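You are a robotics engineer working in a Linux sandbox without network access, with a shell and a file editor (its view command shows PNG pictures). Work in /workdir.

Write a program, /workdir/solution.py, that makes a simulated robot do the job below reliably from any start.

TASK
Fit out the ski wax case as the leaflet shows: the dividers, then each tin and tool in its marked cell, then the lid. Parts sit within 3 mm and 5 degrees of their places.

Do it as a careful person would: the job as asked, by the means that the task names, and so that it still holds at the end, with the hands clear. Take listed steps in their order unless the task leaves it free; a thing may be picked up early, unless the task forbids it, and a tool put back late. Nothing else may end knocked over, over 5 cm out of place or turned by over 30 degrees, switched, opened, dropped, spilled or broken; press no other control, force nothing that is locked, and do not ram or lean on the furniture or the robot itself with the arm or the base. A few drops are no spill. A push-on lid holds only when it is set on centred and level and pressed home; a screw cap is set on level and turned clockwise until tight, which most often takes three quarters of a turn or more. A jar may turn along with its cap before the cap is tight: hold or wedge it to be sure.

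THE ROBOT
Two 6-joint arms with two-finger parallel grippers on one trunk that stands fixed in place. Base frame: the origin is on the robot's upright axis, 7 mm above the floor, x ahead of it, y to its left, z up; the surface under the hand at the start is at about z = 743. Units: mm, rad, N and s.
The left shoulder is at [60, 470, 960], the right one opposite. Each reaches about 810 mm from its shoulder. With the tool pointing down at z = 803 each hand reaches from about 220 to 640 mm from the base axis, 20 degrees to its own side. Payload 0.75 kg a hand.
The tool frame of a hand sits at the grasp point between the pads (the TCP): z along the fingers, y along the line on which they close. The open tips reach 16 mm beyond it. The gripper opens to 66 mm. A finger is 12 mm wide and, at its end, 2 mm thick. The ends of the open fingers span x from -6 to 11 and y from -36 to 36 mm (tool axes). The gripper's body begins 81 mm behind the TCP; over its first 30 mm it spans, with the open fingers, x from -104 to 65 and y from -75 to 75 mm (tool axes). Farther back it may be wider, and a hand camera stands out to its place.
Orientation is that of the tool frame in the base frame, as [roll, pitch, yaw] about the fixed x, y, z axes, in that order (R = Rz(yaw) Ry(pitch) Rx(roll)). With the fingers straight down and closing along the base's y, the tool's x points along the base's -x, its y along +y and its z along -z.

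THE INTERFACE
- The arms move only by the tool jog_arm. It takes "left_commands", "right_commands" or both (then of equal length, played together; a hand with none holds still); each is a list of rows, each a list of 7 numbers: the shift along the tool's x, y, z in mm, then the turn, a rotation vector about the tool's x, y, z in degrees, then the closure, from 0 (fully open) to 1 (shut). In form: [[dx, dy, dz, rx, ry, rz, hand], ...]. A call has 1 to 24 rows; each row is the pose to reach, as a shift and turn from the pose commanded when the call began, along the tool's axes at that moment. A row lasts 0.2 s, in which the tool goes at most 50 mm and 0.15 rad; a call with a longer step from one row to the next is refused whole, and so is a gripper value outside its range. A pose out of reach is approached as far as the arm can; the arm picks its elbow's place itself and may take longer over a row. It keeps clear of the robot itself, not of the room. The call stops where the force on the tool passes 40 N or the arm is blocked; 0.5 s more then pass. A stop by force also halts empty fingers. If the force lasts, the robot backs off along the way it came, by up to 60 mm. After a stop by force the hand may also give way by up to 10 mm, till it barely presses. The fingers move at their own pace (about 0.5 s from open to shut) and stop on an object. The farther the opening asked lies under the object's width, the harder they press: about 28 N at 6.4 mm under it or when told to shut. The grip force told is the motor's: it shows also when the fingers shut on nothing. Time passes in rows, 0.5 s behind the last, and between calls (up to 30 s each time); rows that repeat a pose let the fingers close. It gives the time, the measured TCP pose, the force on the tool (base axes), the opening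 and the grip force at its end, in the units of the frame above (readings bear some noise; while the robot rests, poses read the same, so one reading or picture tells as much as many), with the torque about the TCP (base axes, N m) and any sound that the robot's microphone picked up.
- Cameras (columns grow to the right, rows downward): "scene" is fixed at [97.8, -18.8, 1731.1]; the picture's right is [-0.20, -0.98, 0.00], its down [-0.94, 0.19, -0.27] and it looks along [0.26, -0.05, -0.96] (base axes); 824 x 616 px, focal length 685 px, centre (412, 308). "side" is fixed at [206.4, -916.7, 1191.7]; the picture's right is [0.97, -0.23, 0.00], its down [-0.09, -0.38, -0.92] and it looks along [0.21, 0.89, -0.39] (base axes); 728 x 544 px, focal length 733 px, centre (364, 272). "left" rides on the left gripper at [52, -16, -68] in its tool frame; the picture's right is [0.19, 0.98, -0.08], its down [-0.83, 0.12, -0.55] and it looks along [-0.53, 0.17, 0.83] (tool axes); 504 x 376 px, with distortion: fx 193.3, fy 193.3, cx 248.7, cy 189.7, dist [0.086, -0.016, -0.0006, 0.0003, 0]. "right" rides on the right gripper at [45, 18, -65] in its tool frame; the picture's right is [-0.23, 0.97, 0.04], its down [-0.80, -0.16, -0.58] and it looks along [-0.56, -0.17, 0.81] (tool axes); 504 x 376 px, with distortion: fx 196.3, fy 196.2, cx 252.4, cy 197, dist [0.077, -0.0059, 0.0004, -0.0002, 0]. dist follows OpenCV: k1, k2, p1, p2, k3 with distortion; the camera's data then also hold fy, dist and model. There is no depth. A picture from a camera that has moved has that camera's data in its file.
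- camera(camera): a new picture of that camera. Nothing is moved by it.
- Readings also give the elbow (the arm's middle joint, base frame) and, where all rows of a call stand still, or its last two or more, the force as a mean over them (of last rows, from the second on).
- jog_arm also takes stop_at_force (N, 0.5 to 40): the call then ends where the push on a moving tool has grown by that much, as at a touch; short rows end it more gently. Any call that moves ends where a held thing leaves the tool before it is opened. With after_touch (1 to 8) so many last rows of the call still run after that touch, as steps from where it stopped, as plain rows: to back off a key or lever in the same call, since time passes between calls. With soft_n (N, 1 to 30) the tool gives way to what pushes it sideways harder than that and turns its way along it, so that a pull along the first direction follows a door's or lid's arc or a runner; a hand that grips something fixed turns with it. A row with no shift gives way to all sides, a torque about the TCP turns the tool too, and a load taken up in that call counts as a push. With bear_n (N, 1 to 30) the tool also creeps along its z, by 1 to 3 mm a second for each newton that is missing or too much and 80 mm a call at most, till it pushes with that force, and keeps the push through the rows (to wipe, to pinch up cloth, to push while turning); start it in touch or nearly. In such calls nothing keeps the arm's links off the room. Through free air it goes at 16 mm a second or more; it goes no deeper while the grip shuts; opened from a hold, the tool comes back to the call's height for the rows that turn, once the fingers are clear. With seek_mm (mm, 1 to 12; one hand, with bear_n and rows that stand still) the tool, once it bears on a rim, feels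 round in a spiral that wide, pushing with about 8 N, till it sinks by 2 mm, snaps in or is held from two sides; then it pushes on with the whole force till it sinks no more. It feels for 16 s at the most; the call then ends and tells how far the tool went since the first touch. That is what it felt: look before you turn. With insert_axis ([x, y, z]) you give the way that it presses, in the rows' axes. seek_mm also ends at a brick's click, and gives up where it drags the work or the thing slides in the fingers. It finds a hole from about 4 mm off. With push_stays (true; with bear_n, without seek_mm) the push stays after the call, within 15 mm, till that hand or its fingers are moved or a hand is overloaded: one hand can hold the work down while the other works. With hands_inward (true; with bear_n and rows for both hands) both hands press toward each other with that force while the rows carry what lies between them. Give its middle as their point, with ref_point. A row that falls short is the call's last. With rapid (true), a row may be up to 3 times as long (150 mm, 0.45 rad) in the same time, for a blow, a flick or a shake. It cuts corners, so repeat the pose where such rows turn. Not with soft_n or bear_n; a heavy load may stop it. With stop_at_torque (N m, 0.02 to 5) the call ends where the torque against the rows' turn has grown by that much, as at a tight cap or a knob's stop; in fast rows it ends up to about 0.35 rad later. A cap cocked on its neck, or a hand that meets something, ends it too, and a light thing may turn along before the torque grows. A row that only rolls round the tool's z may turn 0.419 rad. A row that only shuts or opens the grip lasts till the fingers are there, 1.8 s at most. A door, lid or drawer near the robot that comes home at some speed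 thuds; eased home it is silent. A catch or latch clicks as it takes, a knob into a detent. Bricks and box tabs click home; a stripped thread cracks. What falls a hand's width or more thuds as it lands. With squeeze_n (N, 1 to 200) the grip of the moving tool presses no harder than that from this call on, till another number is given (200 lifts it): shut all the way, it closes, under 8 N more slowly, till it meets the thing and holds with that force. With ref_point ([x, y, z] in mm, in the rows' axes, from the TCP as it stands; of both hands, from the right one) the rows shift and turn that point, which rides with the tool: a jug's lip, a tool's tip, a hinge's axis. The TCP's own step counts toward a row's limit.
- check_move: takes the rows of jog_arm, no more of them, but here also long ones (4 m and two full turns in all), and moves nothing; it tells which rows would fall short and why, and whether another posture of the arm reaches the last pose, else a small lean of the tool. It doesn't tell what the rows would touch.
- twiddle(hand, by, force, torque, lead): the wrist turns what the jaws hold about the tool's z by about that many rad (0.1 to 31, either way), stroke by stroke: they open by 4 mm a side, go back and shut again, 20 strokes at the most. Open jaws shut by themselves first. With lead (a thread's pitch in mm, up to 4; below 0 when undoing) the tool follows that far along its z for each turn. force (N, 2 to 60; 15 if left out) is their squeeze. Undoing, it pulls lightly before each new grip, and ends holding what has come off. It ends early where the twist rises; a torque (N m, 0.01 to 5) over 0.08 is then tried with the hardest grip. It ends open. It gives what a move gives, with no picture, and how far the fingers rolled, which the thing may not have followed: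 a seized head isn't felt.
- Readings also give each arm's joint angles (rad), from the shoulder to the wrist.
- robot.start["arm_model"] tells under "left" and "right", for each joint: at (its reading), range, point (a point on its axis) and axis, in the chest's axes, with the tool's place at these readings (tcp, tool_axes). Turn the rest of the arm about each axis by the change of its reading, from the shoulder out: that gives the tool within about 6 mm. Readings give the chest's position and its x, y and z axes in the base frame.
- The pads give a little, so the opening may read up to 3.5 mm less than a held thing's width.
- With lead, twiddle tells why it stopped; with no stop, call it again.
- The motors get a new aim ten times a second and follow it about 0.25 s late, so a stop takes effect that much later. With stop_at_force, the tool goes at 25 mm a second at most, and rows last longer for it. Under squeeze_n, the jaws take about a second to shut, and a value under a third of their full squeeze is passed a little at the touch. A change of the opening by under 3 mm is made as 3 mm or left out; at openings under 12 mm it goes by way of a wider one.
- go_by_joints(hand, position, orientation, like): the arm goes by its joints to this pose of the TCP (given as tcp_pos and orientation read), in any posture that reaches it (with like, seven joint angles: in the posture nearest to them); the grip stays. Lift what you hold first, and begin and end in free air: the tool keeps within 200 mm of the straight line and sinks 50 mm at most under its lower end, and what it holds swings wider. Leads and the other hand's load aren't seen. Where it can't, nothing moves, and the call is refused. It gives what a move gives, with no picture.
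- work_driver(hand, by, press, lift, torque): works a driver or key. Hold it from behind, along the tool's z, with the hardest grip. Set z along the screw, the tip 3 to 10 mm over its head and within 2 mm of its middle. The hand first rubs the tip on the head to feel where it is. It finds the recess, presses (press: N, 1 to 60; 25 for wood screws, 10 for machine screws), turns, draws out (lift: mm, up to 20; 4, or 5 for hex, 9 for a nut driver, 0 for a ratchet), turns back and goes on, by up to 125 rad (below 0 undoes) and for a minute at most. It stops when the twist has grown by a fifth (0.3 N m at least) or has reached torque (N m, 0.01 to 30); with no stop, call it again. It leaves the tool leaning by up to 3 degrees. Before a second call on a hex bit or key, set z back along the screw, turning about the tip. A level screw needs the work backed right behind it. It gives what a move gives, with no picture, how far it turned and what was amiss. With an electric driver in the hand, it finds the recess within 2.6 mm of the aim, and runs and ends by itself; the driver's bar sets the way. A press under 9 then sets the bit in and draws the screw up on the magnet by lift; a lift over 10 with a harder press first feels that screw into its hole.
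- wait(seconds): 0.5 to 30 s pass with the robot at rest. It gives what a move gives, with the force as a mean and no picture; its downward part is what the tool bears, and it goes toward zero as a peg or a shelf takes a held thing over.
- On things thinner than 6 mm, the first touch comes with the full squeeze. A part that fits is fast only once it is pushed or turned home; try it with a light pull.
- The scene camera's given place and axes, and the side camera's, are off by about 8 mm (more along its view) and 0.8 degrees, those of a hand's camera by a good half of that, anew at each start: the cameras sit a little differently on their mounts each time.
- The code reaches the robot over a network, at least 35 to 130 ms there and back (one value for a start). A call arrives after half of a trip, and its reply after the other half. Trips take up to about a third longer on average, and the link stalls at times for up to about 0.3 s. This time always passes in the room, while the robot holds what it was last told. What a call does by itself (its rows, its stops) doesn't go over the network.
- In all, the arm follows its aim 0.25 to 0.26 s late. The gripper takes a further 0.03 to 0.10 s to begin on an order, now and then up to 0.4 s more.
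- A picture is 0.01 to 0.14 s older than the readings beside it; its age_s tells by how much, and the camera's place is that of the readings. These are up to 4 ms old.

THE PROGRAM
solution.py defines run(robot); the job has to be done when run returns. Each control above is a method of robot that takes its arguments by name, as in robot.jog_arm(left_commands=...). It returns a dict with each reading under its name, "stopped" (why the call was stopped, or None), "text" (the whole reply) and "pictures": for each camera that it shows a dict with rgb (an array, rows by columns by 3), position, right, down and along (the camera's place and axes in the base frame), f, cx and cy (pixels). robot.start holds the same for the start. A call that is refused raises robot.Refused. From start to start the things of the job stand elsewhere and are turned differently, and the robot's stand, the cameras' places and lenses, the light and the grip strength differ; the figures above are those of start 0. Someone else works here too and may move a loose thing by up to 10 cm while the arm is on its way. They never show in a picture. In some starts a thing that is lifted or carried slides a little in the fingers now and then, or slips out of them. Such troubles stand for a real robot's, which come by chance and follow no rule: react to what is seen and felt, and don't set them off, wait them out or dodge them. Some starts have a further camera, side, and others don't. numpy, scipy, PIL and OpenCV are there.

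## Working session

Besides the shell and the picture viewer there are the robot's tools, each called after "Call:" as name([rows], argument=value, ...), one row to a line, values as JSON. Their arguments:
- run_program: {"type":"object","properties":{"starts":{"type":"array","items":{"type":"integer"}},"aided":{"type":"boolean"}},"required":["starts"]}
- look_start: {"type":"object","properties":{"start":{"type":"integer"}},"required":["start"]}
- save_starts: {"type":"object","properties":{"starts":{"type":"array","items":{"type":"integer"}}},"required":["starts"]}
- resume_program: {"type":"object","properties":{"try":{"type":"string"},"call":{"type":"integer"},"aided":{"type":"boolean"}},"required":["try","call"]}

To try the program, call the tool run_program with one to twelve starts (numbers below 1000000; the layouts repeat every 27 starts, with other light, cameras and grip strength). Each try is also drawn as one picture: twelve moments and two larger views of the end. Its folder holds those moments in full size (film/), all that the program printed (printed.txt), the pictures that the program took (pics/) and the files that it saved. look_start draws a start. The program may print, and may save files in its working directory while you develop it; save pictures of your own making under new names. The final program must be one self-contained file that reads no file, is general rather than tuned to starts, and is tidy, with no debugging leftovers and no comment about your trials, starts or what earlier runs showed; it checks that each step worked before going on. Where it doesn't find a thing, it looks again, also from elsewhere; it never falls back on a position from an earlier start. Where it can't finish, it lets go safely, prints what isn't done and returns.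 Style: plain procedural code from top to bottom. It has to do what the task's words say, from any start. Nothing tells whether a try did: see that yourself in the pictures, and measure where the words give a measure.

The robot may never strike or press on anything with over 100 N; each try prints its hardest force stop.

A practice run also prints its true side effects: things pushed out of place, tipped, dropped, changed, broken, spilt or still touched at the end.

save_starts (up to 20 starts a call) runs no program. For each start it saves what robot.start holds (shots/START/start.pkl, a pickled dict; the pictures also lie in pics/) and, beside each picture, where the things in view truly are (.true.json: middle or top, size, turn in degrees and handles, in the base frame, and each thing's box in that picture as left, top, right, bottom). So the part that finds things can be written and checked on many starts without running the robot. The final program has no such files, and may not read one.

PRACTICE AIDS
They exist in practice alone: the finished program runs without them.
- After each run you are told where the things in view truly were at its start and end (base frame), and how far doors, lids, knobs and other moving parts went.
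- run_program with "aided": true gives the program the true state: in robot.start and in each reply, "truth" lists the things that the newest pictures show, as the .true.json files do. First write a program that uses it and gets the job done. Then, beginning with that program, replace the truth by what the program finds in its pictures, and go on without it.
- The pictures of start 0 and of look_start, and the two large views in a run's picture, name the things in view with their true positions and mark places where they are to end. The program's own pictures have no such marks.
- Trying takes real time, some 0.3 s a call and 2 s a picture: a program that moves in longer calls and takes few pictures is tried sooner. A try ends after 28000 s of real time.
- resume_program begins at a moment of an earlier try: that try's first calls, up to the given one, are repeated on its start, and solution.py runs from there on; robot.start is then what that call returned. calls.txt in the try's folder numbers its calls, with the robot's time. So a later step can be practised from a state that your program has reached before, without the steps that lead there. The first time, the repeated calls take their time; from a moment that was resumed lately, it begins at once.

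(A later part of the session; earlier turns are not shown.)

Call:
run_program(starts=[0,17,25,13,21,5,8,14,26,10], aided=true)

```text
start 0: the program crashed; ended at 41 s after 23 calls; force stops 0; side effects: none; picture: runs/013_start0/film.png
truly, at the start (base frame, mm): long divider middle [324.0, 127.0, 764.0], turned 82.0 degrees; short divider middle [385.0, 117.0, 764.0], turned 85.0 degrees; long divider middle [361.0, 117.0, 764.0], turned 90.0 degrees; short divider middle [450.0, 117.0, 764.0], turned 90.0 degrees; white wax tin middle [497.0, 18.0, 778.0], turned 168.0 degrees; green wax tin middle [644.0, 135.0, 770.0], turned -119.0 degrees; blue wax tin middle [577.0, 172.0, 778.0], turned -75.0 degrees; purple wax tin middle [563.0, 17.0, 778.0], turned 110.0 degrees; red wax tin middle [555.0, 113.0, 778.0], turned 141.0 degrees; yellow wax tin middle [487.0, 126.0, 778.0], turned 169.0 degrees; waxing cork middle [548.0, -63.0, 776.0], turned -90.0 degrees; black ski brush middle [547.0, -172.0, 776.0], turned -90.0 degrees; orange cleaner flask middle [312.0, -429.0, 778.0], turned 101.0 degrees; wax case lid middle [454.0, -386.0, 795.0], turned 0.0 degrees; ski wax case middle [399.0, -116.0, 767.0], turned -90.0 degrees; green project board middle [434.0, -116.0, 752.0], turned -90.0 degrees
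truly, at the end (base frame, mm): long divider middle [324.0, 127.0, 764.0], turned 82.0 degrees; short divider middle [385.0, 117.0, 764.0], turned 85.0 degrees; long divider middle [361.0, 117.0, 764.0], turned 90.0 degrees; short divider middle [450.0, 117.0, 764.0], turned 90.0 degrees; white wax tin middle [497.0, 18.0, 778.0], turned 168.0 degrees; green wax tin middle [644.0, 135.0, 770.0], turned -119.0 degrees; blue wax tin middle [577.0, 172.0, 778.0], turned -75.0 degrees; purple wax tin middle [563.0, 17.0, 778.0], turned 110.0 degrees; red wax tin middle [555.0, 113.0, 778.0], turned 141.0 degrees; yellow wax tin middle [487.0, 126.0, 778.0], turned 169.0 degrees; waxing cork middle [548.0, -63.0, 776.0], turned -90.0 degrees; black ski brush middle [547.0, -172.0, 776.0], turned -90.0 degrees; orange cleaner flask middle [312.0, -429.0, 778.0], turned 101.0 degrees; wax case lid middle [454.0, -386.0, 795.0], turned 0.0 degrees; ski wax case middle [399.0, -116.0, 767.0], turned -90.0 degrees; green project board middle [434.0, -116.0, 752.0], turned -90.0 degrees
Traceback (most recent call last):
  File "solution.py", line 1625, in run
    try: _run(_R(robot))
         ~~~~^^^^^^^^^^^
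  File "solution.py", line 1591, in run
    if any(calibrate(job) for _ in range(3)):
       ~~~^^^^^^^^^^^^^^^^^^^^^^^^^^^^^^^^^^
  File "solution.py", line 1591, in <genexpr>
    if any(calibrate(job) for _ in range(3)):
           ~~~~~~~~~^^^^^
  File "solution.py", line 1152, in calibrate
    rise(job, arm, 160)
    ^^^^
UnboundLocalError: cannot access local variable 'rise' where it is not associated with a value

start 17: the program crashed; ended at 41 s after 23 calls; force stops 0; side effects: none; picture: runs/013_start17/film.png
truly, at the start (base frame, mm): long divider middle [365.0, 221.0, 762.0], turned 103.0 degrees; short divider middle [448.0, 241.0, 762.0], turned 103.0 degrees; long divider middle [407.0, 231.0, 762.0], turned 103.0 degrees; short divider middle [473.0, 251.0, 762.0], turned 108.0 degrees; white wax tin middle [604.0, 187.0, 776.0], turned -97.0 degrees; green wax tin middle [644.0, 314.0, 768.0], turned -46.0 degrees; blue wax tin middle [579.0, 271.0, 776.0], turned 11.0 degrees; purple wax tin middle [545.0, 309.0, 776.0], turned -124.0 degrees; red wax tin middle [557.0, 173.0, 776.0], turned -109.0 degrees; yellow wax tin middle [511.0, 265.0, 776.0], turned 173.0 degrees; waxing cork middle [622.0, 107.0, 774.0], turned -77.0 degrees; black ski brush middle [646.0, 6.0, 774.0], turned -77.0 degrees; orange cleaner flask middle [463.0, -228.0, 776.0], turned 35.0 degrees; wax case lid middle [628.0, -224.0, 792.0], turned -179.0 degrees; ski wax case middle [496.0, 23.0, 765.0], turned -77.0 degrees; green project board middle [528.0, 31.0, 750.0], turned -77.0 degrees
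truly, at the end (base frame, mm): long divider middle [365.0, 221.0, 762.0], turned 103.0 degrees; short divider middle [448.0, 241.0, 762.0], turned 103.0 degrees; long divider middle [407.0, 231.0, 762.0], turned 103.0 degrees; short divider middle [473.0, 251.0, 762.0], turned 108.0 degrees; white wax tin middle [604.0, 187.0, 776.0], turned -97.0 degrees; green wax tin middle [644.0, 314.0, 768.0], turned -46.0 degrees; blue wax tin middle [579.0, 271.0, 776.0], turned 11.0 degrees; purple wax tin middle [545.0, 309.0, 776.0], turned -124.0 degrees; red wax tin middle [557.0, 173.0, 776.0], turned -109.0 degrees; yellow wax tin middle [511.0, 265.0, 776.0], turned 173.0 degrees; waxing cork middle [622.0, 107.0, 774.0], turned -77.0 degrees; black ski brush middle [646.0, 6.0, 774.0], turned -77.0 degrees; orange cleaner flask middle [463.0, -228.0, 776.0], turned 35.0 degrees; wax case lid middle [628.0, -224.0, 792.0], turned -179.0 degrees; ski wax case middle [496.0, 23.0, 765.0], turned -77.0 degrees; green project board middle [528.0, 31.0, 750.0], turned -77.0 degrees
Traceback (most recent call last):
  File "solution.py", line 1625, in run
    try: _run(_R(robot))
         ~~~~^^^^^^^^^^^
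  File "solution.py", line 1591, in run
    if any(calibrate(job) for _ in range(3)):
       ~~~^^^^^^^^^^^^^^^^^^^^^^^^^^^^^^^^^^
  File "solution.py", line 1591, in <genexpr>
    if any(calibrate(job) for _ in range(3)):
           ~~~~~~~~~^^^^^
  File "solution.py", line 1152, in calibrate
    rise(job, arm, 160)
    ^^^^
UnboundLocalError: cannot access local variable 'rise' where it is not associated with a value

start 25: the program crashed; ended at 38 s after 23 calls; force stops 0; side effects: none; picture: runs/013_start25/film.png
truly, at the start (base frame, mm): long divider middle [381.0, 119.0, 773.0], turned 96.0 degrees; short divider middle [464.0, 128.0, 773.0], turned 96.0 degrees; long divider middle [432.0, 109.0, 773.0], turned 103.0 degrees; short divider middle [505.0, 132.0, 773.0], turned 96.0 degrees; white wax tin middle [652.0, 222.0, 778.0], turned -54.0 degrees; green wax tin middle [597.0, 91.0, 786.0], turned -162.0 degrees; blue wax tin middle [551.0, 126.0, 786.0], turned -36.0 degrees; purple wax tin middle [546.0, 60.0, 786.0], turned 44.0 degrees; red wax tin middle [620.0, 134.0, 786.0], turned -104.0 degrees; yellow wax tin middle [563.0, 199.0, 786.0], turned -120.0 degrees; waxing cork middle [615.0, -23.0, 784.0], turned -84.0 degrees; black ski brush middle [627.0, -124.0, 784.0], turned -84.0 degrees; orange cleaner flask middle [371.0, -301.0, 783.0], turned 117.0 degrees; wax case lid middle [556.0, -310.0, 801.0], turned -169.0 degrees; ski wax case middle [483.0, -89.0, 775.0], turned -84.0 degrees; green project board middle [515.0, -85.0, 761.0], turned -84.0 degrees
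truly, at the end (base frame, mm): long divider middle [381.0, 119.0, 773.0], turned 96.0 degrees; short divider middle [464.0, 128.0, 773.0], turned 96.0 degrees; long divider middle [432.0, 109.0, 773.0], turned 103.0 degrees; short divider middle [505.0, 132.0, 773.0], turned 96.0 degrees; white wax tin middle [652.0, 222.0, 778.0], turned -54.0 degrees; green wax tin middle [597.0, 91.0, 786.0], turned -162.0 degrees; blue wax tin middle [551.0, 126.0, 786.0], turned -36.0 degrees; purple wax tin middle [546.0, 60.0, 786.0], turned 44.0 degrees; red wax tin middle [620.0, 134.0, 786.0], turned -104.0 degrees; yellow wax tin middle [563.0, 199.0, 786.0], turned -120.0 degrees; waxing cork middle [615.0, -23.0, 784.0], turned -84.0 degrees; black ski brush middle [627.0, -124.0, 784.0], turned -84.0 degrees; orange cleaner flask middle [371.0, -301.0, 783.0], turned 117.0 degrees; wax case lid middle [556.0, -310.0, 801.0], turned -169.0 degrees; ski wax case middle [483.0, -89.0, 775.0], turned -84.0 degrees; green project board middle [515.0, -85.0, 761.0], turned -84.0 degrees
Traceback (most recent call last):
  File "solution.py", line 1625, in run
    try: _run(_R(robot))
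         ~~~~^^^^^^^^^^^
  File "solution.py", line 1591, in run
    if any(calibrate(job) for _ in range(3)):
       ~~~^^^^^^^^^^^^^^^^^^^^^^^^^^^^^^^^^^
  File "solution.py", line 1591, in <genexpr>
    if any(calibrate(job) for _ in range(3)):
           ~~~~~~~~~^^^^^
  File "solution.py", line 1152, in calibrate
    rise(job, arm, 160)
    ^^^^
UnboundLocalError: cannot access local variable 'rise' where it is not associated with a value

start 13: the program crashed; ended at 43 s after 24 calls; force stops 0; side effects: none; picture: runs/013_start13/film.png
truly, at the start (base frame, mm): long divider middle [336.0, 224.0, 773.0], turned 99.0 degrees; short divider middle [424.0, 237.0, 773.0], turned 99.0 degrees; long divider middle [380.0, 231.0, 773.0], turned 99.0 degrees; short divider middle [453.0, 243.0, 773.0], turned 96.0 degrees; white wax tin middle [516.0, 186.0, 787.0], turned 14.0 degrees; green wax tin middle [520.0, 234.0, 787.0], turned 56.0 degrees; blue wax tin middle [660.0, 301.0, 779.0], turned 95.0 degrees; purple wax tin middle [586.0, 319.0, 787.0], turned 45.0 degrees; red wax tin middle [567.0, 270.0, 787.0], turned 59.0 degrees; yellow wax tin middle [524.0, 299.0, 787.0], turned -121.0 degrees; waxing cork middle [592.0, 83.0, 785.0], turned -81.0 degrees; black ski brush middle [608.0, -24.0, 785.0], turned -81.0 degrees; orange cleaner flask middle [415.0, -311.0, 788.0], turned 70.0 degrees; wax case lid middle [565.0, -249.0, 804.0], turned 13.0 degrees; ski wax case middle [454.0, 7.0, 776.0], turned -81.0 degrees; green project board middle [488.0, 12.0, 761.0], turned -81.0 degrees
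truly, at the end (base frame, mm): long divider middle [336.0, 224.0, 773.0], turned 99.0 degrees; short divider middle [424.0, 237.0, 773.0], turned 99.0 degrees; long divider middle [380.0, 231.0, 773.0], turned 99.0 degrees; short divider middle [453.0, 243.0, 773.0], turned 96.0 degrees; white wax tin middle [516.0, 186.0, 787.0], turned 14.0 degrees; green wax tin middle [520.0, 234.0, 787.0], turned 56.0 degrees; blue wax tin middle [660.0, 301.0, 779.0], turned 95.0 degrees; purple wax tin middle [586.0, 319.0, 787.0], turned 45.0 degrees; red wax tin middle [567.0, 270.0, 787.0], turned 59.0 degrees; yellow wax tin middle [524.0, 299.0, 787.0], turned -121.0 degrees; waxing cork middle [592.0, 83.0, 785.0], turned -81.0 degrees; black ski brush middle [608.0, -24.0, 785.0], turned -81.0 degrees; orange cleaner flask middle [415.0, -311.0, 788.0], turned 70.0 degrees; wax case lid middle [565.0, -249.0, 804.0], turned 13.0 degrees; ski wax case middle [454.0, 7.0, 776.0], turned -81.0 degrees; green project board middle [488.0, 12.0, 761.0], turned -81.0 degrees
Traceback (most recent call last):
  File "solution.py", line 1625, in run
    try: _run(_R(robot))
         ~~~~^^^^^^^^^^^
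  File "solution.py", line 1591, in run
    if any(calibrate(job) for _ in range(3)):
       ~~~^^^^^^^^^^^^^^^^^^^^^^^^^^^^^^^^^^
  File "solution.py", line 1591, in <genexpr>
    if any(calibrate(job) for _ in range(3)):
           ~~~~~~~~~^^^^^
  File "solution.py", line 1152, in calibrate
    rise(job, arm, 160)
    ^^^^
UnboundLocalError: cannot access local variable 'rise' where it is not associated with a value

start 21: the program crashed; ended at 43 s after 23 calls; force stops 0; side effects: none; picture: runs/013_start21/film.png
truly, at the start (base frame, mm): long divider middle [280.0, 189.0, 771.0], turned 120.0 degrees; short divider middle [353.0, 232.0, 771.0], turned 120.0 degrees; long divider middle [317.0, 211.0, 771.0], turned 120.0 degrees; short divider middle [374.0, 250.0, 771.0], turned 121.0 degrees; white wax tin middle [454.0, 290.0, 785.0], turned -138.0 degrees; green wax tin middle [520.0, 257.0, 785.0], turned 17.0 degrees; blue wax tin middle [519.0, 380.0, 768.0], turned 125.0 degrees; purple wax tin middle [392.0, 323.0, 785.0], turned -92.0 degrees; red wax tin middle [569.0, 381.0, 777.0], turned 125.0 degrees; yellow wax tin middle [447.0, 228.0, 785.0], turned -24.0 degrees; waxing cork middle [556.0, 154.0, 783.0], turned -60.0 degrees; black ski brush middle [608.0, 64.0, 783.0], turned -60.0 degrees; orange cleaner flask middle [511.0, -274.0, 785.0], turned 27.0 degrees; wax case lid middle [653.0, -201.0, 801.0], turned -44.0 degrees; ski wax case middle [460.0, 38.0, 774.0], turned -60.0 degrees; green project board middle [488.0, 55.0, 760.0], turned -60.0 degrees
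truly, at the end (base frame, mm): long divider middle [280.0, 189.0, 771.0], turned 120.0 degrees; short divider middle [353.0, 232.0, 771.0], turned 120.0 degrees; long divider middle [317.0, 211.0, 771.0], turned 120.0 degrees; short divider middle [374.0, 250.0, 771.0], turned 121.0 degrees; white wax tin middle [454.0, 290.0, 785.0], turned -138.0 degrees; green wax tin middle [520.0, 257.0, 785.0], turned 17.0 degrees; blue wax tin middle [519.0, 380.0, 768.0], turned 125.0 degrees; purple wax tin middle [392.0, 323.0, 785.0], turned -92.0 degrees; red wax tin middle [569.0, 381.0, 777.0], turned 125.0 degrees; yellow wax tin middle [447.0, 228.0, 785.0], turned -24.0 degrees; waxing cork middle [556.0, 154.0, 783.0], turned -60.0 degrees; black ski brush middle [608.0, 64.0, 783.0], turned -60.0 degrees; orange cleaner flask middle [511.0, -274.0, 785.0], turned 27.0 degrees; wax case lid middle [653.0, -201.0, 801.0], turned -44.0 degrees; ski wax case middle [460.0, 38.0, 774.0], turned -60.0 degrees; green project board middle [488.0, 55.0, 760.0], turned -60.0 degrees
Traceback (most recent call last):
  File "solution.py", line 1625, in run
    try: _run(_R(robot))
         ~~~~^^^^^^^^^^^
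  File "solution.py", line 1591, in run
    if any(calibrate(job) for _ in range(3)):
       ~~~^^^^^^^^^^^^^^^^^^^^^^^^^^^^^^^^^^
  File "solution.py", line 1591, in <genexpr>
    if any(calibrate(job) for _ in range(3)):
           ~~~~~~~~~^^^^^
  File "solution.py", line 1152, in calibrate
    rise(job, arm, 160)
    ^^^^
UnboundLocalError: cannot access local variable 'rise' where it is not associated with a value

start 5: the program crashed; ended at 43 s after 24 calls; force stops 0; side effects: none; picture: runs/013_start5/film.png
truly, at the start (base frame, mm): long divider middle [334.0, 104.0, 769.0], turned 80.0 degrees; short divider middle [418.0, 89.0, 768.0], turned 64.0 degrees; long divider middle [359.0, 108.0, 769.0], turned 81.0 degrees; short divider middle [460.0, 81.0, 768.0], turned 80.0 degrees; white wax tin middle [625.0, 67.0, 774.0], turned -108.0 degrees; green wax tin middle [561.0, 22.0, 782.0], turned -43.0 degrees; blue wax tin middle [553.0, 111.0, 782.0], turned -170.0 degrees; purple wax tin middle [687.0, 68.0, 774.0], turned 119.0 degrees; red wax tin middle [496.0, 27.0, 782.0], turned 125.0 degrees; yellow wax tin middle [533.0, 66.0, 782.0], turned -114.0 degrees; waxing cork middle [524.0, -104.0, 780.0], turned -100.0 degrees; black ski brush middle [506.0, -207.0, 780.0], turned -100.0 degrees; orange cleaner flask middle [257.0, -368.0, 782.0], turned -46.0 degrees; wax case lid middle [387.0, -362.0, 798.0], turned 94.0 degrees; ski wax case middle [374.0, -131.0, 771.0], turned -100.0 degrees; green project board middle [407.0, -137.0, 757.0], turned -100.0 degrees
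truly, at the end (base frame, mm): long divider middle [334.0, 104.0, 769.0], turned 80.0 degrees; short divider middle [418.0, 89.0, 768.0], turned 64.0 degrees; long divider middle [359.0, 108.0, 769.0], turned 81.0 degrees; short divider middle [460.0, 81.0, 768.0], turned 80.0 degrees; white wax tin middle [625.0, 67.0, 774.0], turned -108.0 degrees; green wax tin middle [561.0, 22.0, 782.0], turned -43.0 degrees; blue wax tin middle [553.0, 111.0, 782.0], turned -170.0 degrees; purple wax tin middle [687.0, 68.0, 774.0], turned 119.0 degrees; red wax tin middle [496.0, 27.0, 782.0], turned 125.0 degrees; yellow wax tin middle [533.0, 66.0, 782.0], turned -114.0 degrees; waxing cork middle [524.0, -104.0, 780.0], turned -100.0 degrees; black ski brush middle [506.0, -207.0, 780.0], turned -100.0 degrees; orange cleaner flask middle [257.0, -368.0, 782.0], turned -46.0 degrees; wax case lid middle [387.0, -362.0, 798.0], turned 94.0 degrees; ski wax case middle [374.0, -131.0, 771.0], turned -100.0 degrees; green project board middle [407.0, -137.0, 757.0], turned -100.0 degrees
Traceback (most recent call last):
  File "solution.py", line 1625, in run
    try: _run(_R(robot))
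         ~~~~^^^^^^^^^^^
  File "solution.py", line 1591, in run
    if any(calibrate(job) for _ in range(3)):
       ~~~^^^^^^^^^^^^^^^^^^^^^^^^^^^^^^^^^^
  File "solution.py", line 1591, in <genexpr>
    if any(calibrate(job) for _ in range(3)):
           ~~~~~~~~~^^^^^
  File "solution.py", line 1152, in calibrate
    rise(job, arm, 160)
    ^^^^
UnboundLocalError: cannot access local variable 'rise' where it is not associated with a value

start 8: the program crashed; ended at 37 s after 24 calls; force stops 0; side effects: none; picture: runs/013_start8/film.png
truly, at the start (base frame, mm): long divider middle [322.0, 21.0, 769.0], turned 86.0 degrees; short divider middle [422.0, 24.0, 769.0], turned 88.0 degrees; long divider middle [348.0, 33.0, 769.0], turned 84.0 degrees; short divider middle [452.0, 13.0, 769.0], turned -94.0 degrees; white wax tin middle [571.0, -69.0, 783.0], turned -47.0 degrees; green wax tin middle [568.0, 52.0, 783.0], turned -65.0 degrees; blue wax tin middle [506.0, -69.0, 783.0], turned -25.0 degrees; purple wax tin middle [689.0, 60.0, 775.0], turned -105.0 degrees; red wax tin middle [483.0, -13.0, 783.0], turned -127.0 degrees; yellow wax tin middle [513.0, 70.0, 783.0], turned 151.0 degrees; waxing cork middle [536.0, -166.0, 781.0], turned -94.0 degrees; black ski brush middle [530.0, -271.0, 781.0], turned -94.0 degrees; orange cleaner flask middle [251.0, -444.0, 782.0], turned -1.0 degrees; wax case lid middle [441.0, -439.0, 799.0], turned -108.0 degrees; ski wax case middle [389.0, -209.0, 772.0], turned -94.0 degrees; green project board middle [423.0, -211.0, 757.0], turned -94.0 degrees
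truly, at the end (base frame, mm): long divider middle [322.0, 21.0, 769.0], turned 86.0 degrees; short divider middle [422.0, 24.0, 769.0], turned 88.0 degrees; long divider middle [348.0, 33.0, 769.0], turned 84.0 degrees; short divider middle [452.0, 13.0, 769.0], turned -94.0 degrees; white wax tin middle [571.0, -69.0, 783.0], turned -47.0 degrees; green wax tin middle [568.0, 52.0, 783.0], turned -65.0 degrees; blue wax tin middle [506.0, -69.0, 783.0], turned -25.0 degrees; purple wax tin middle [689.0, 60.0, 775.0], turned -105.0 degrees; red wax tin middle [483.0, -13.0, 783.0], turned -127.0 degrees; yellow wax tin middle [513.0, 70.0, 783.0], turned 151.0 degrees; waxing cork middle [536.0, -166.0, 781.0], turned -94.0 degrees; black ski brush middle [530.0, -271.0, 781.0], turned -94.0 degrees; orange cleaner flask middle [251.0, -444.0, 782.0], turned -1.0 degrees; wax case lid middle [441.0, -439.0, 799.0], turned -108.0 degrees; ski wax case middle [389.0, -209.0, 772.0], turned -94.0 degrees; green project board middle [423.0, -211.0, 757.0], turned -94.0 degrees
Traceback (most recent call last):
  File "solution.py", line 1625, in run
    try: _run(_R(robot))
         ~~~~^^^^^^^^^^^
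  File "solution.py", line 1591, in run
    if any(calibrate(job) for _ in range(3)):
       ~~~^^^^^^^^^^^^^^^^^^^^^^^^^^^^^^^^^^
  File "solution.py", line 1591, in <genexpr>
    if any(calibrate(job) for _ in range(3)):
           ~~~~~~~~~^^^^^
  File "solution.py", line 1152, in calibrate
    rise(job, arm, 160)
    ^^^^
UnboundLocalError: cannot access local variable 'rise' where it is not associated with a value

start 14: the program crashed; ended at 40 s after 23 calls; force stops 0; side effects: none; picture: runs/013_start14/film.png
truly, at the start (base frame, mm): long divider middle [280.0, 127.0, 774.0], turned 99.0 degrees; short divider middle [368.0, 140.0, 774.0], turned 99.0 degrees; long divider middle [324.0, 133.0, 774.0], turned 99.0 degrees; short divider middle [412.0, 147.0, 774.0], turned 99.0 degrees; white wax tin middle [512.0, 219.0, 788.0], turned -100.0 degrees; green wax tin middle [458.0, 207.0, 788.0], turned 132.0 degrees; blue wax tin middle [596.0, 223.0, 780.0], turned 44.0 degrees; purple wax tin middle [468.0, 133.0, 788.0], turned 90.0 degrees; red wax tin middle [488.0, 88.0, 788.0], turned -88.0 degrees; yellow wax tin middle [545.0, 180.0, 788.0], turned -112.0 degrees; waxing cork middle [536.0, -13.0, 786.0], turned -81.0 degrees; black ski brush middle [553.0, -121.0, 786.0], turned -81.0 degrees; orange cleaner flask middle [276.0, -208.0, 785.0], turned -72.0 degrees; wax case lid middle [517.0, -368.0, 805.0], turned 75.0 degrees; ski wax case middle [398.0, -90.0, 777.0], turned -81.0 degrees; green project board middle [433.0, -84.0, 762.0], turned -81.0 degrees
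truly, at the end (base frame, mm): long divider middle [280.0, 127.0, 774.0], turned 99.0 degrees; short divider middle [368.0, 140.0, 774.0], turned 99.0 degrees; long divider middle [324.0, 133.0, 774.0], turned 99.0 degrees; short divider middle [412.0, 147.0, 774.0], turned 99.0 degrees; white wax tin middle [512.0, 219.0, 788.0], turned -100.0 degrees; green wax tin middle [458.0, 207.0, 788.0], turned 132.0 degrees; blue wax tin middle [596.0, 223.0, 780.0], turned 44.0 degrees; purple wax tin middle [468.0, 133.0, 788.0], turned 90.0 degrees; red wax tin middle [488.0, 88.0, 788.0], turned -88.0 degrees; yellow wax tin middle [545.0, 180.0, 788.0], turned -112.0 degrees; waxing cork middle [536.0, -13.0, 786.0], turned -81.0 degrees; black ski brush middle [553.0, -121.0, 786.0], turned -81.0 degrees; orange cleaner flask middle [276.0, -208.0, 785.0], turned -72.0 degrees; wax case lid middle [517.0, -368.0, 805.0], turned 75.0 degrees; ski wax case middle [398.0, -90.0, 777.0], turned -81.0 degrees; green project board middle [433.0, -84.0, 762.0], turned -81.0 degrees
Traceback (most recent call last):
  File "solution.py", line 1625, in run
    try: _run(_R(robot))
         ~~~~^^^^^^^^^^^
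  File "solution.py", line 1591, in run
    if any(calibrate(job) for _ in range(3)):
       ~~~^^^^^^^^^^^^^^^^^^^^^^^^^^^^^^^^^^
  File "solution.py", line 1591, in <genexpr>
    if any(calibrate(job) for _ in range(3)):
           ~~~~~~~~~^^^^^
  File "solution.py", line 1152, in calibrate
    rise(job, arm, 160)
    ^^^^
UnboundLocalError: cannot access local variable 'rise' where it is not associated with a value

start 26: the program crashed; ended at 41 s after 23 calls; force stops 0; side effects: none; picture: runs/013_start26/film.png
truly, at the start (base frame, mm): long divider middle [358.0, 106.0, 765.0], turned 90.0 degrees; short divider middle [444.0, 105.0, 765.0], turned 90.0 degrees; long divider middle [401.0, 105.0, 765.0], turned 90.0 degrees; short divider middle [486.0, 105.0, 765.0], turned 90.0 degrees; white wax tin middle [691.0, 155.0, 771.0], turned 71.0 degrees; green wax tin middle [596.0, 27.0, 778.0], turned -118.0 degrees; blue wax tin middle [602.0, 75.0, 778.0], turned -146.0 degrees; purple wax tin middle [529.0, 58.0, 778.0], turned -23.0 degrees; red wax tin middle [591.0, 168.0, 778.0], turned -8.0 degrees; yellow wax tin middle [538.0, 170.0, 778.0], turned 46.0 degrees; waxing cork middle [581.0, -66.0, 776.0], turned -90.0 degrees; black ski brush middle [580.0, -170.0, 776.0], turned -90.0 degrees; orange cleaner flask middle [308.0, -209.0, 776.0], turned 121.0 degrees; wax case lid middle [544.0, -364.0, 794.0], turned 128.0 degrees; ski wax case middle [438.0, -117.0, 768.0], turned -90.0 degrees; green project board middle [471.0, -118.0, 753.0], turned -90.0 degrees
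truly, at the end (base frame, mm): long divider middle [358.0, 106.0, 765.0], turned 90.0 degrees; short divider middle [444.0, 105.0, 765.0], turned 90.0 degrees; long divider middle [401.0, 105.0, 765.0], turned 90.0 degrees; short divider middle [486.0, 105.0, 765.0], turned 90.0 degrees; white wax tin middle [691.0, 155.0, 771.0], turned 71.0 degrees; green wax tin middle [596.0, 27.0, 778.0], turned -118.0 degrees; blue wax tin middle [602.0, 75.0, 778.0], turned -146.0 degrees; purple wax tin middle [529.0, 58.0, 778.0], turned -23.0 degrees; red wax tin middle [591.0, 168.0, 778.0], turned -8.0 degrees; yellow wax tin middle [538.0, 170.0, 778.0], turned 46.0 degrees; waxing cork middle [581.0, -66.0, 776.0], turned -90.0 degrees; black ski brush middle [580.0, -170.0, 776.0], turned -90.0 degrees; orange cleaner flask middle [308.0, -209.0, 776.0], turned 121.0 degrees; wax case lid middle [544.0, -364.0, 794.0], turned 128.0 degrees; ski wax case middle [438.0, -117.0, 768.0], turned -90.0 degrees; green project board middle [471.0, -118.0, 753.0], turned -90.0 degrees
Traceback (most recent call last):
  File "solution.py", line 1625, in run
    try: _run(_R(robot))
         ~~~~^^^^^^^^^^^
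  File "solution.py", line 1591, in run
    if any(calibrate(job) for _ in range(3)):
       ~~~^^^^^^^^^^^^^^^^^^^^^^^^^^^^^^^^^^
  File "solution.py", line 1591, in <genexpr>
    if any(calibrate(job) for _ in range(3)):
           ~~~~~~~~~^^^^^
  File "solution.py", line 1152, in calibrate
    rise(job, arm, 160)
    ^^^^
UnboundLocalError: cannot access local variable 'rise' where it is not associated with a value

start 10: the program crashed; ended at 39 s after 23 calls; force stops 0; side effects: none; picture: runs/013_start10/film.png
truly, at the start (base frame, mm): long divider middle [355.0, 47.0, 773.0], turned 83.0 degrees; short divider middle [439.0, 37.0, 773.0], turned 83.0 degrees; long divider middle [397.0, 42.0, 773.0], turned 83.0 degrees; short divider middle [468.0, 41.0, 773.0], turned 80.0 degrees; white wax tin middle [586.0, 40.0, 786.0], turned -107.0 degrees; green wax tin middle [572.0, -29.0, 786.0], turned 89.0 degrees; blue wax tin middle [521.0, 9.0, 786.0], turned -92.0 degrees; purple wax tin middle [536.0, 88.0, 786.0], turned -74.0 degrees; red wax tin middle [656.0, 66.0, 778.0], turned 176.0 degrees; yellow wax tin middle [530.0, -48.0, 786.0], turned -121.0 degrees; waxing cork middle [556.0, -148.0, 784.0], turned -97.0 degrees; black ski brush middle [544.0, -252.0, 784.0], turned -97.0 degrees; orange cleaner flask middle [334.0, -334.0, 786.0], turned -128.0 degrees; wax case lid middle [457.0, -418.0, 802.0], turned -112.0 degrees; ski wax case middle [409.0, -183.0, 775.0], turned -97.0 degrees; green project board middle [441.0, -187.0, 761.0], turned -97.0 degrees
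truly, at the end (base frame, mm): long divider middle [355.0, 47.0, 773.0], turned 83.0 degrees; short divider middle [439.0, 37.0, 773.0], turned 83.0 degrees; long divider middle [397.0, 42.0, 773.0], turned 83.0 degrees; short divider middle [468.0, 41.0, 773.0], turned 80.0 degrees; white wax tin middle [586.0, 40.0, 786.0], turned -107.0 degrees; green wax tin middle [572.0, -29.0, 786.0], turned 89.0 degrees; blue wax tin middle [521.0, 9.0, 786.0], turned -92.0 degrees; purple wax tin middle [536.0, 88.0, 786.0], turned -74.0 degrees; red wax tin middle [656.0, 66.0, 778.0], turned 176.0 degrees; yellow wax tin middle [530.0, -48.0, 786.0], turned -121.0 degrees; waxing cork middle [556.0, -148.0, 784.0], turned -97.0 degrees; black ski brush middle [544.0, -252.0, 784.0], turned -97.0 degrees; orange cleaner flask middle [334.0, -334.0, 786.0], turned -128.0 degrees; wax case lid middle [457.0, -418.0, 802.0], turned -112.0 degrees; ski wax case middle [409.0, -183.0, 775.0], turned -97.0 degrees; green project board middle [441.0, -187.0, 761.0], turned -97.0 degrees
Traceback (most recent call last):
  File "solution.py", line 1625, in run
    try: _run(_R(robot))
         ~~~~^^^^^^^^^^^
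  File "solution.py", line 1591, in run
    if any(calibrate(job) for _ in range(3)):
       ~~~^^^^^^^^^^^^^^^^^^^^^^^^^^^^^^^^^^
  File "solution.py", line 1591, in <genexpr>
    if any(calibrate(job) for _ in range(3)):
           ~~~~~~~~~^^^^^
  File "solution.py", line 1152, in calibrate
    rise(job, arm, 160)
    ^^^^
UnboundLocalError: cannot access local variable 'rise' where it is not associated with a value
```

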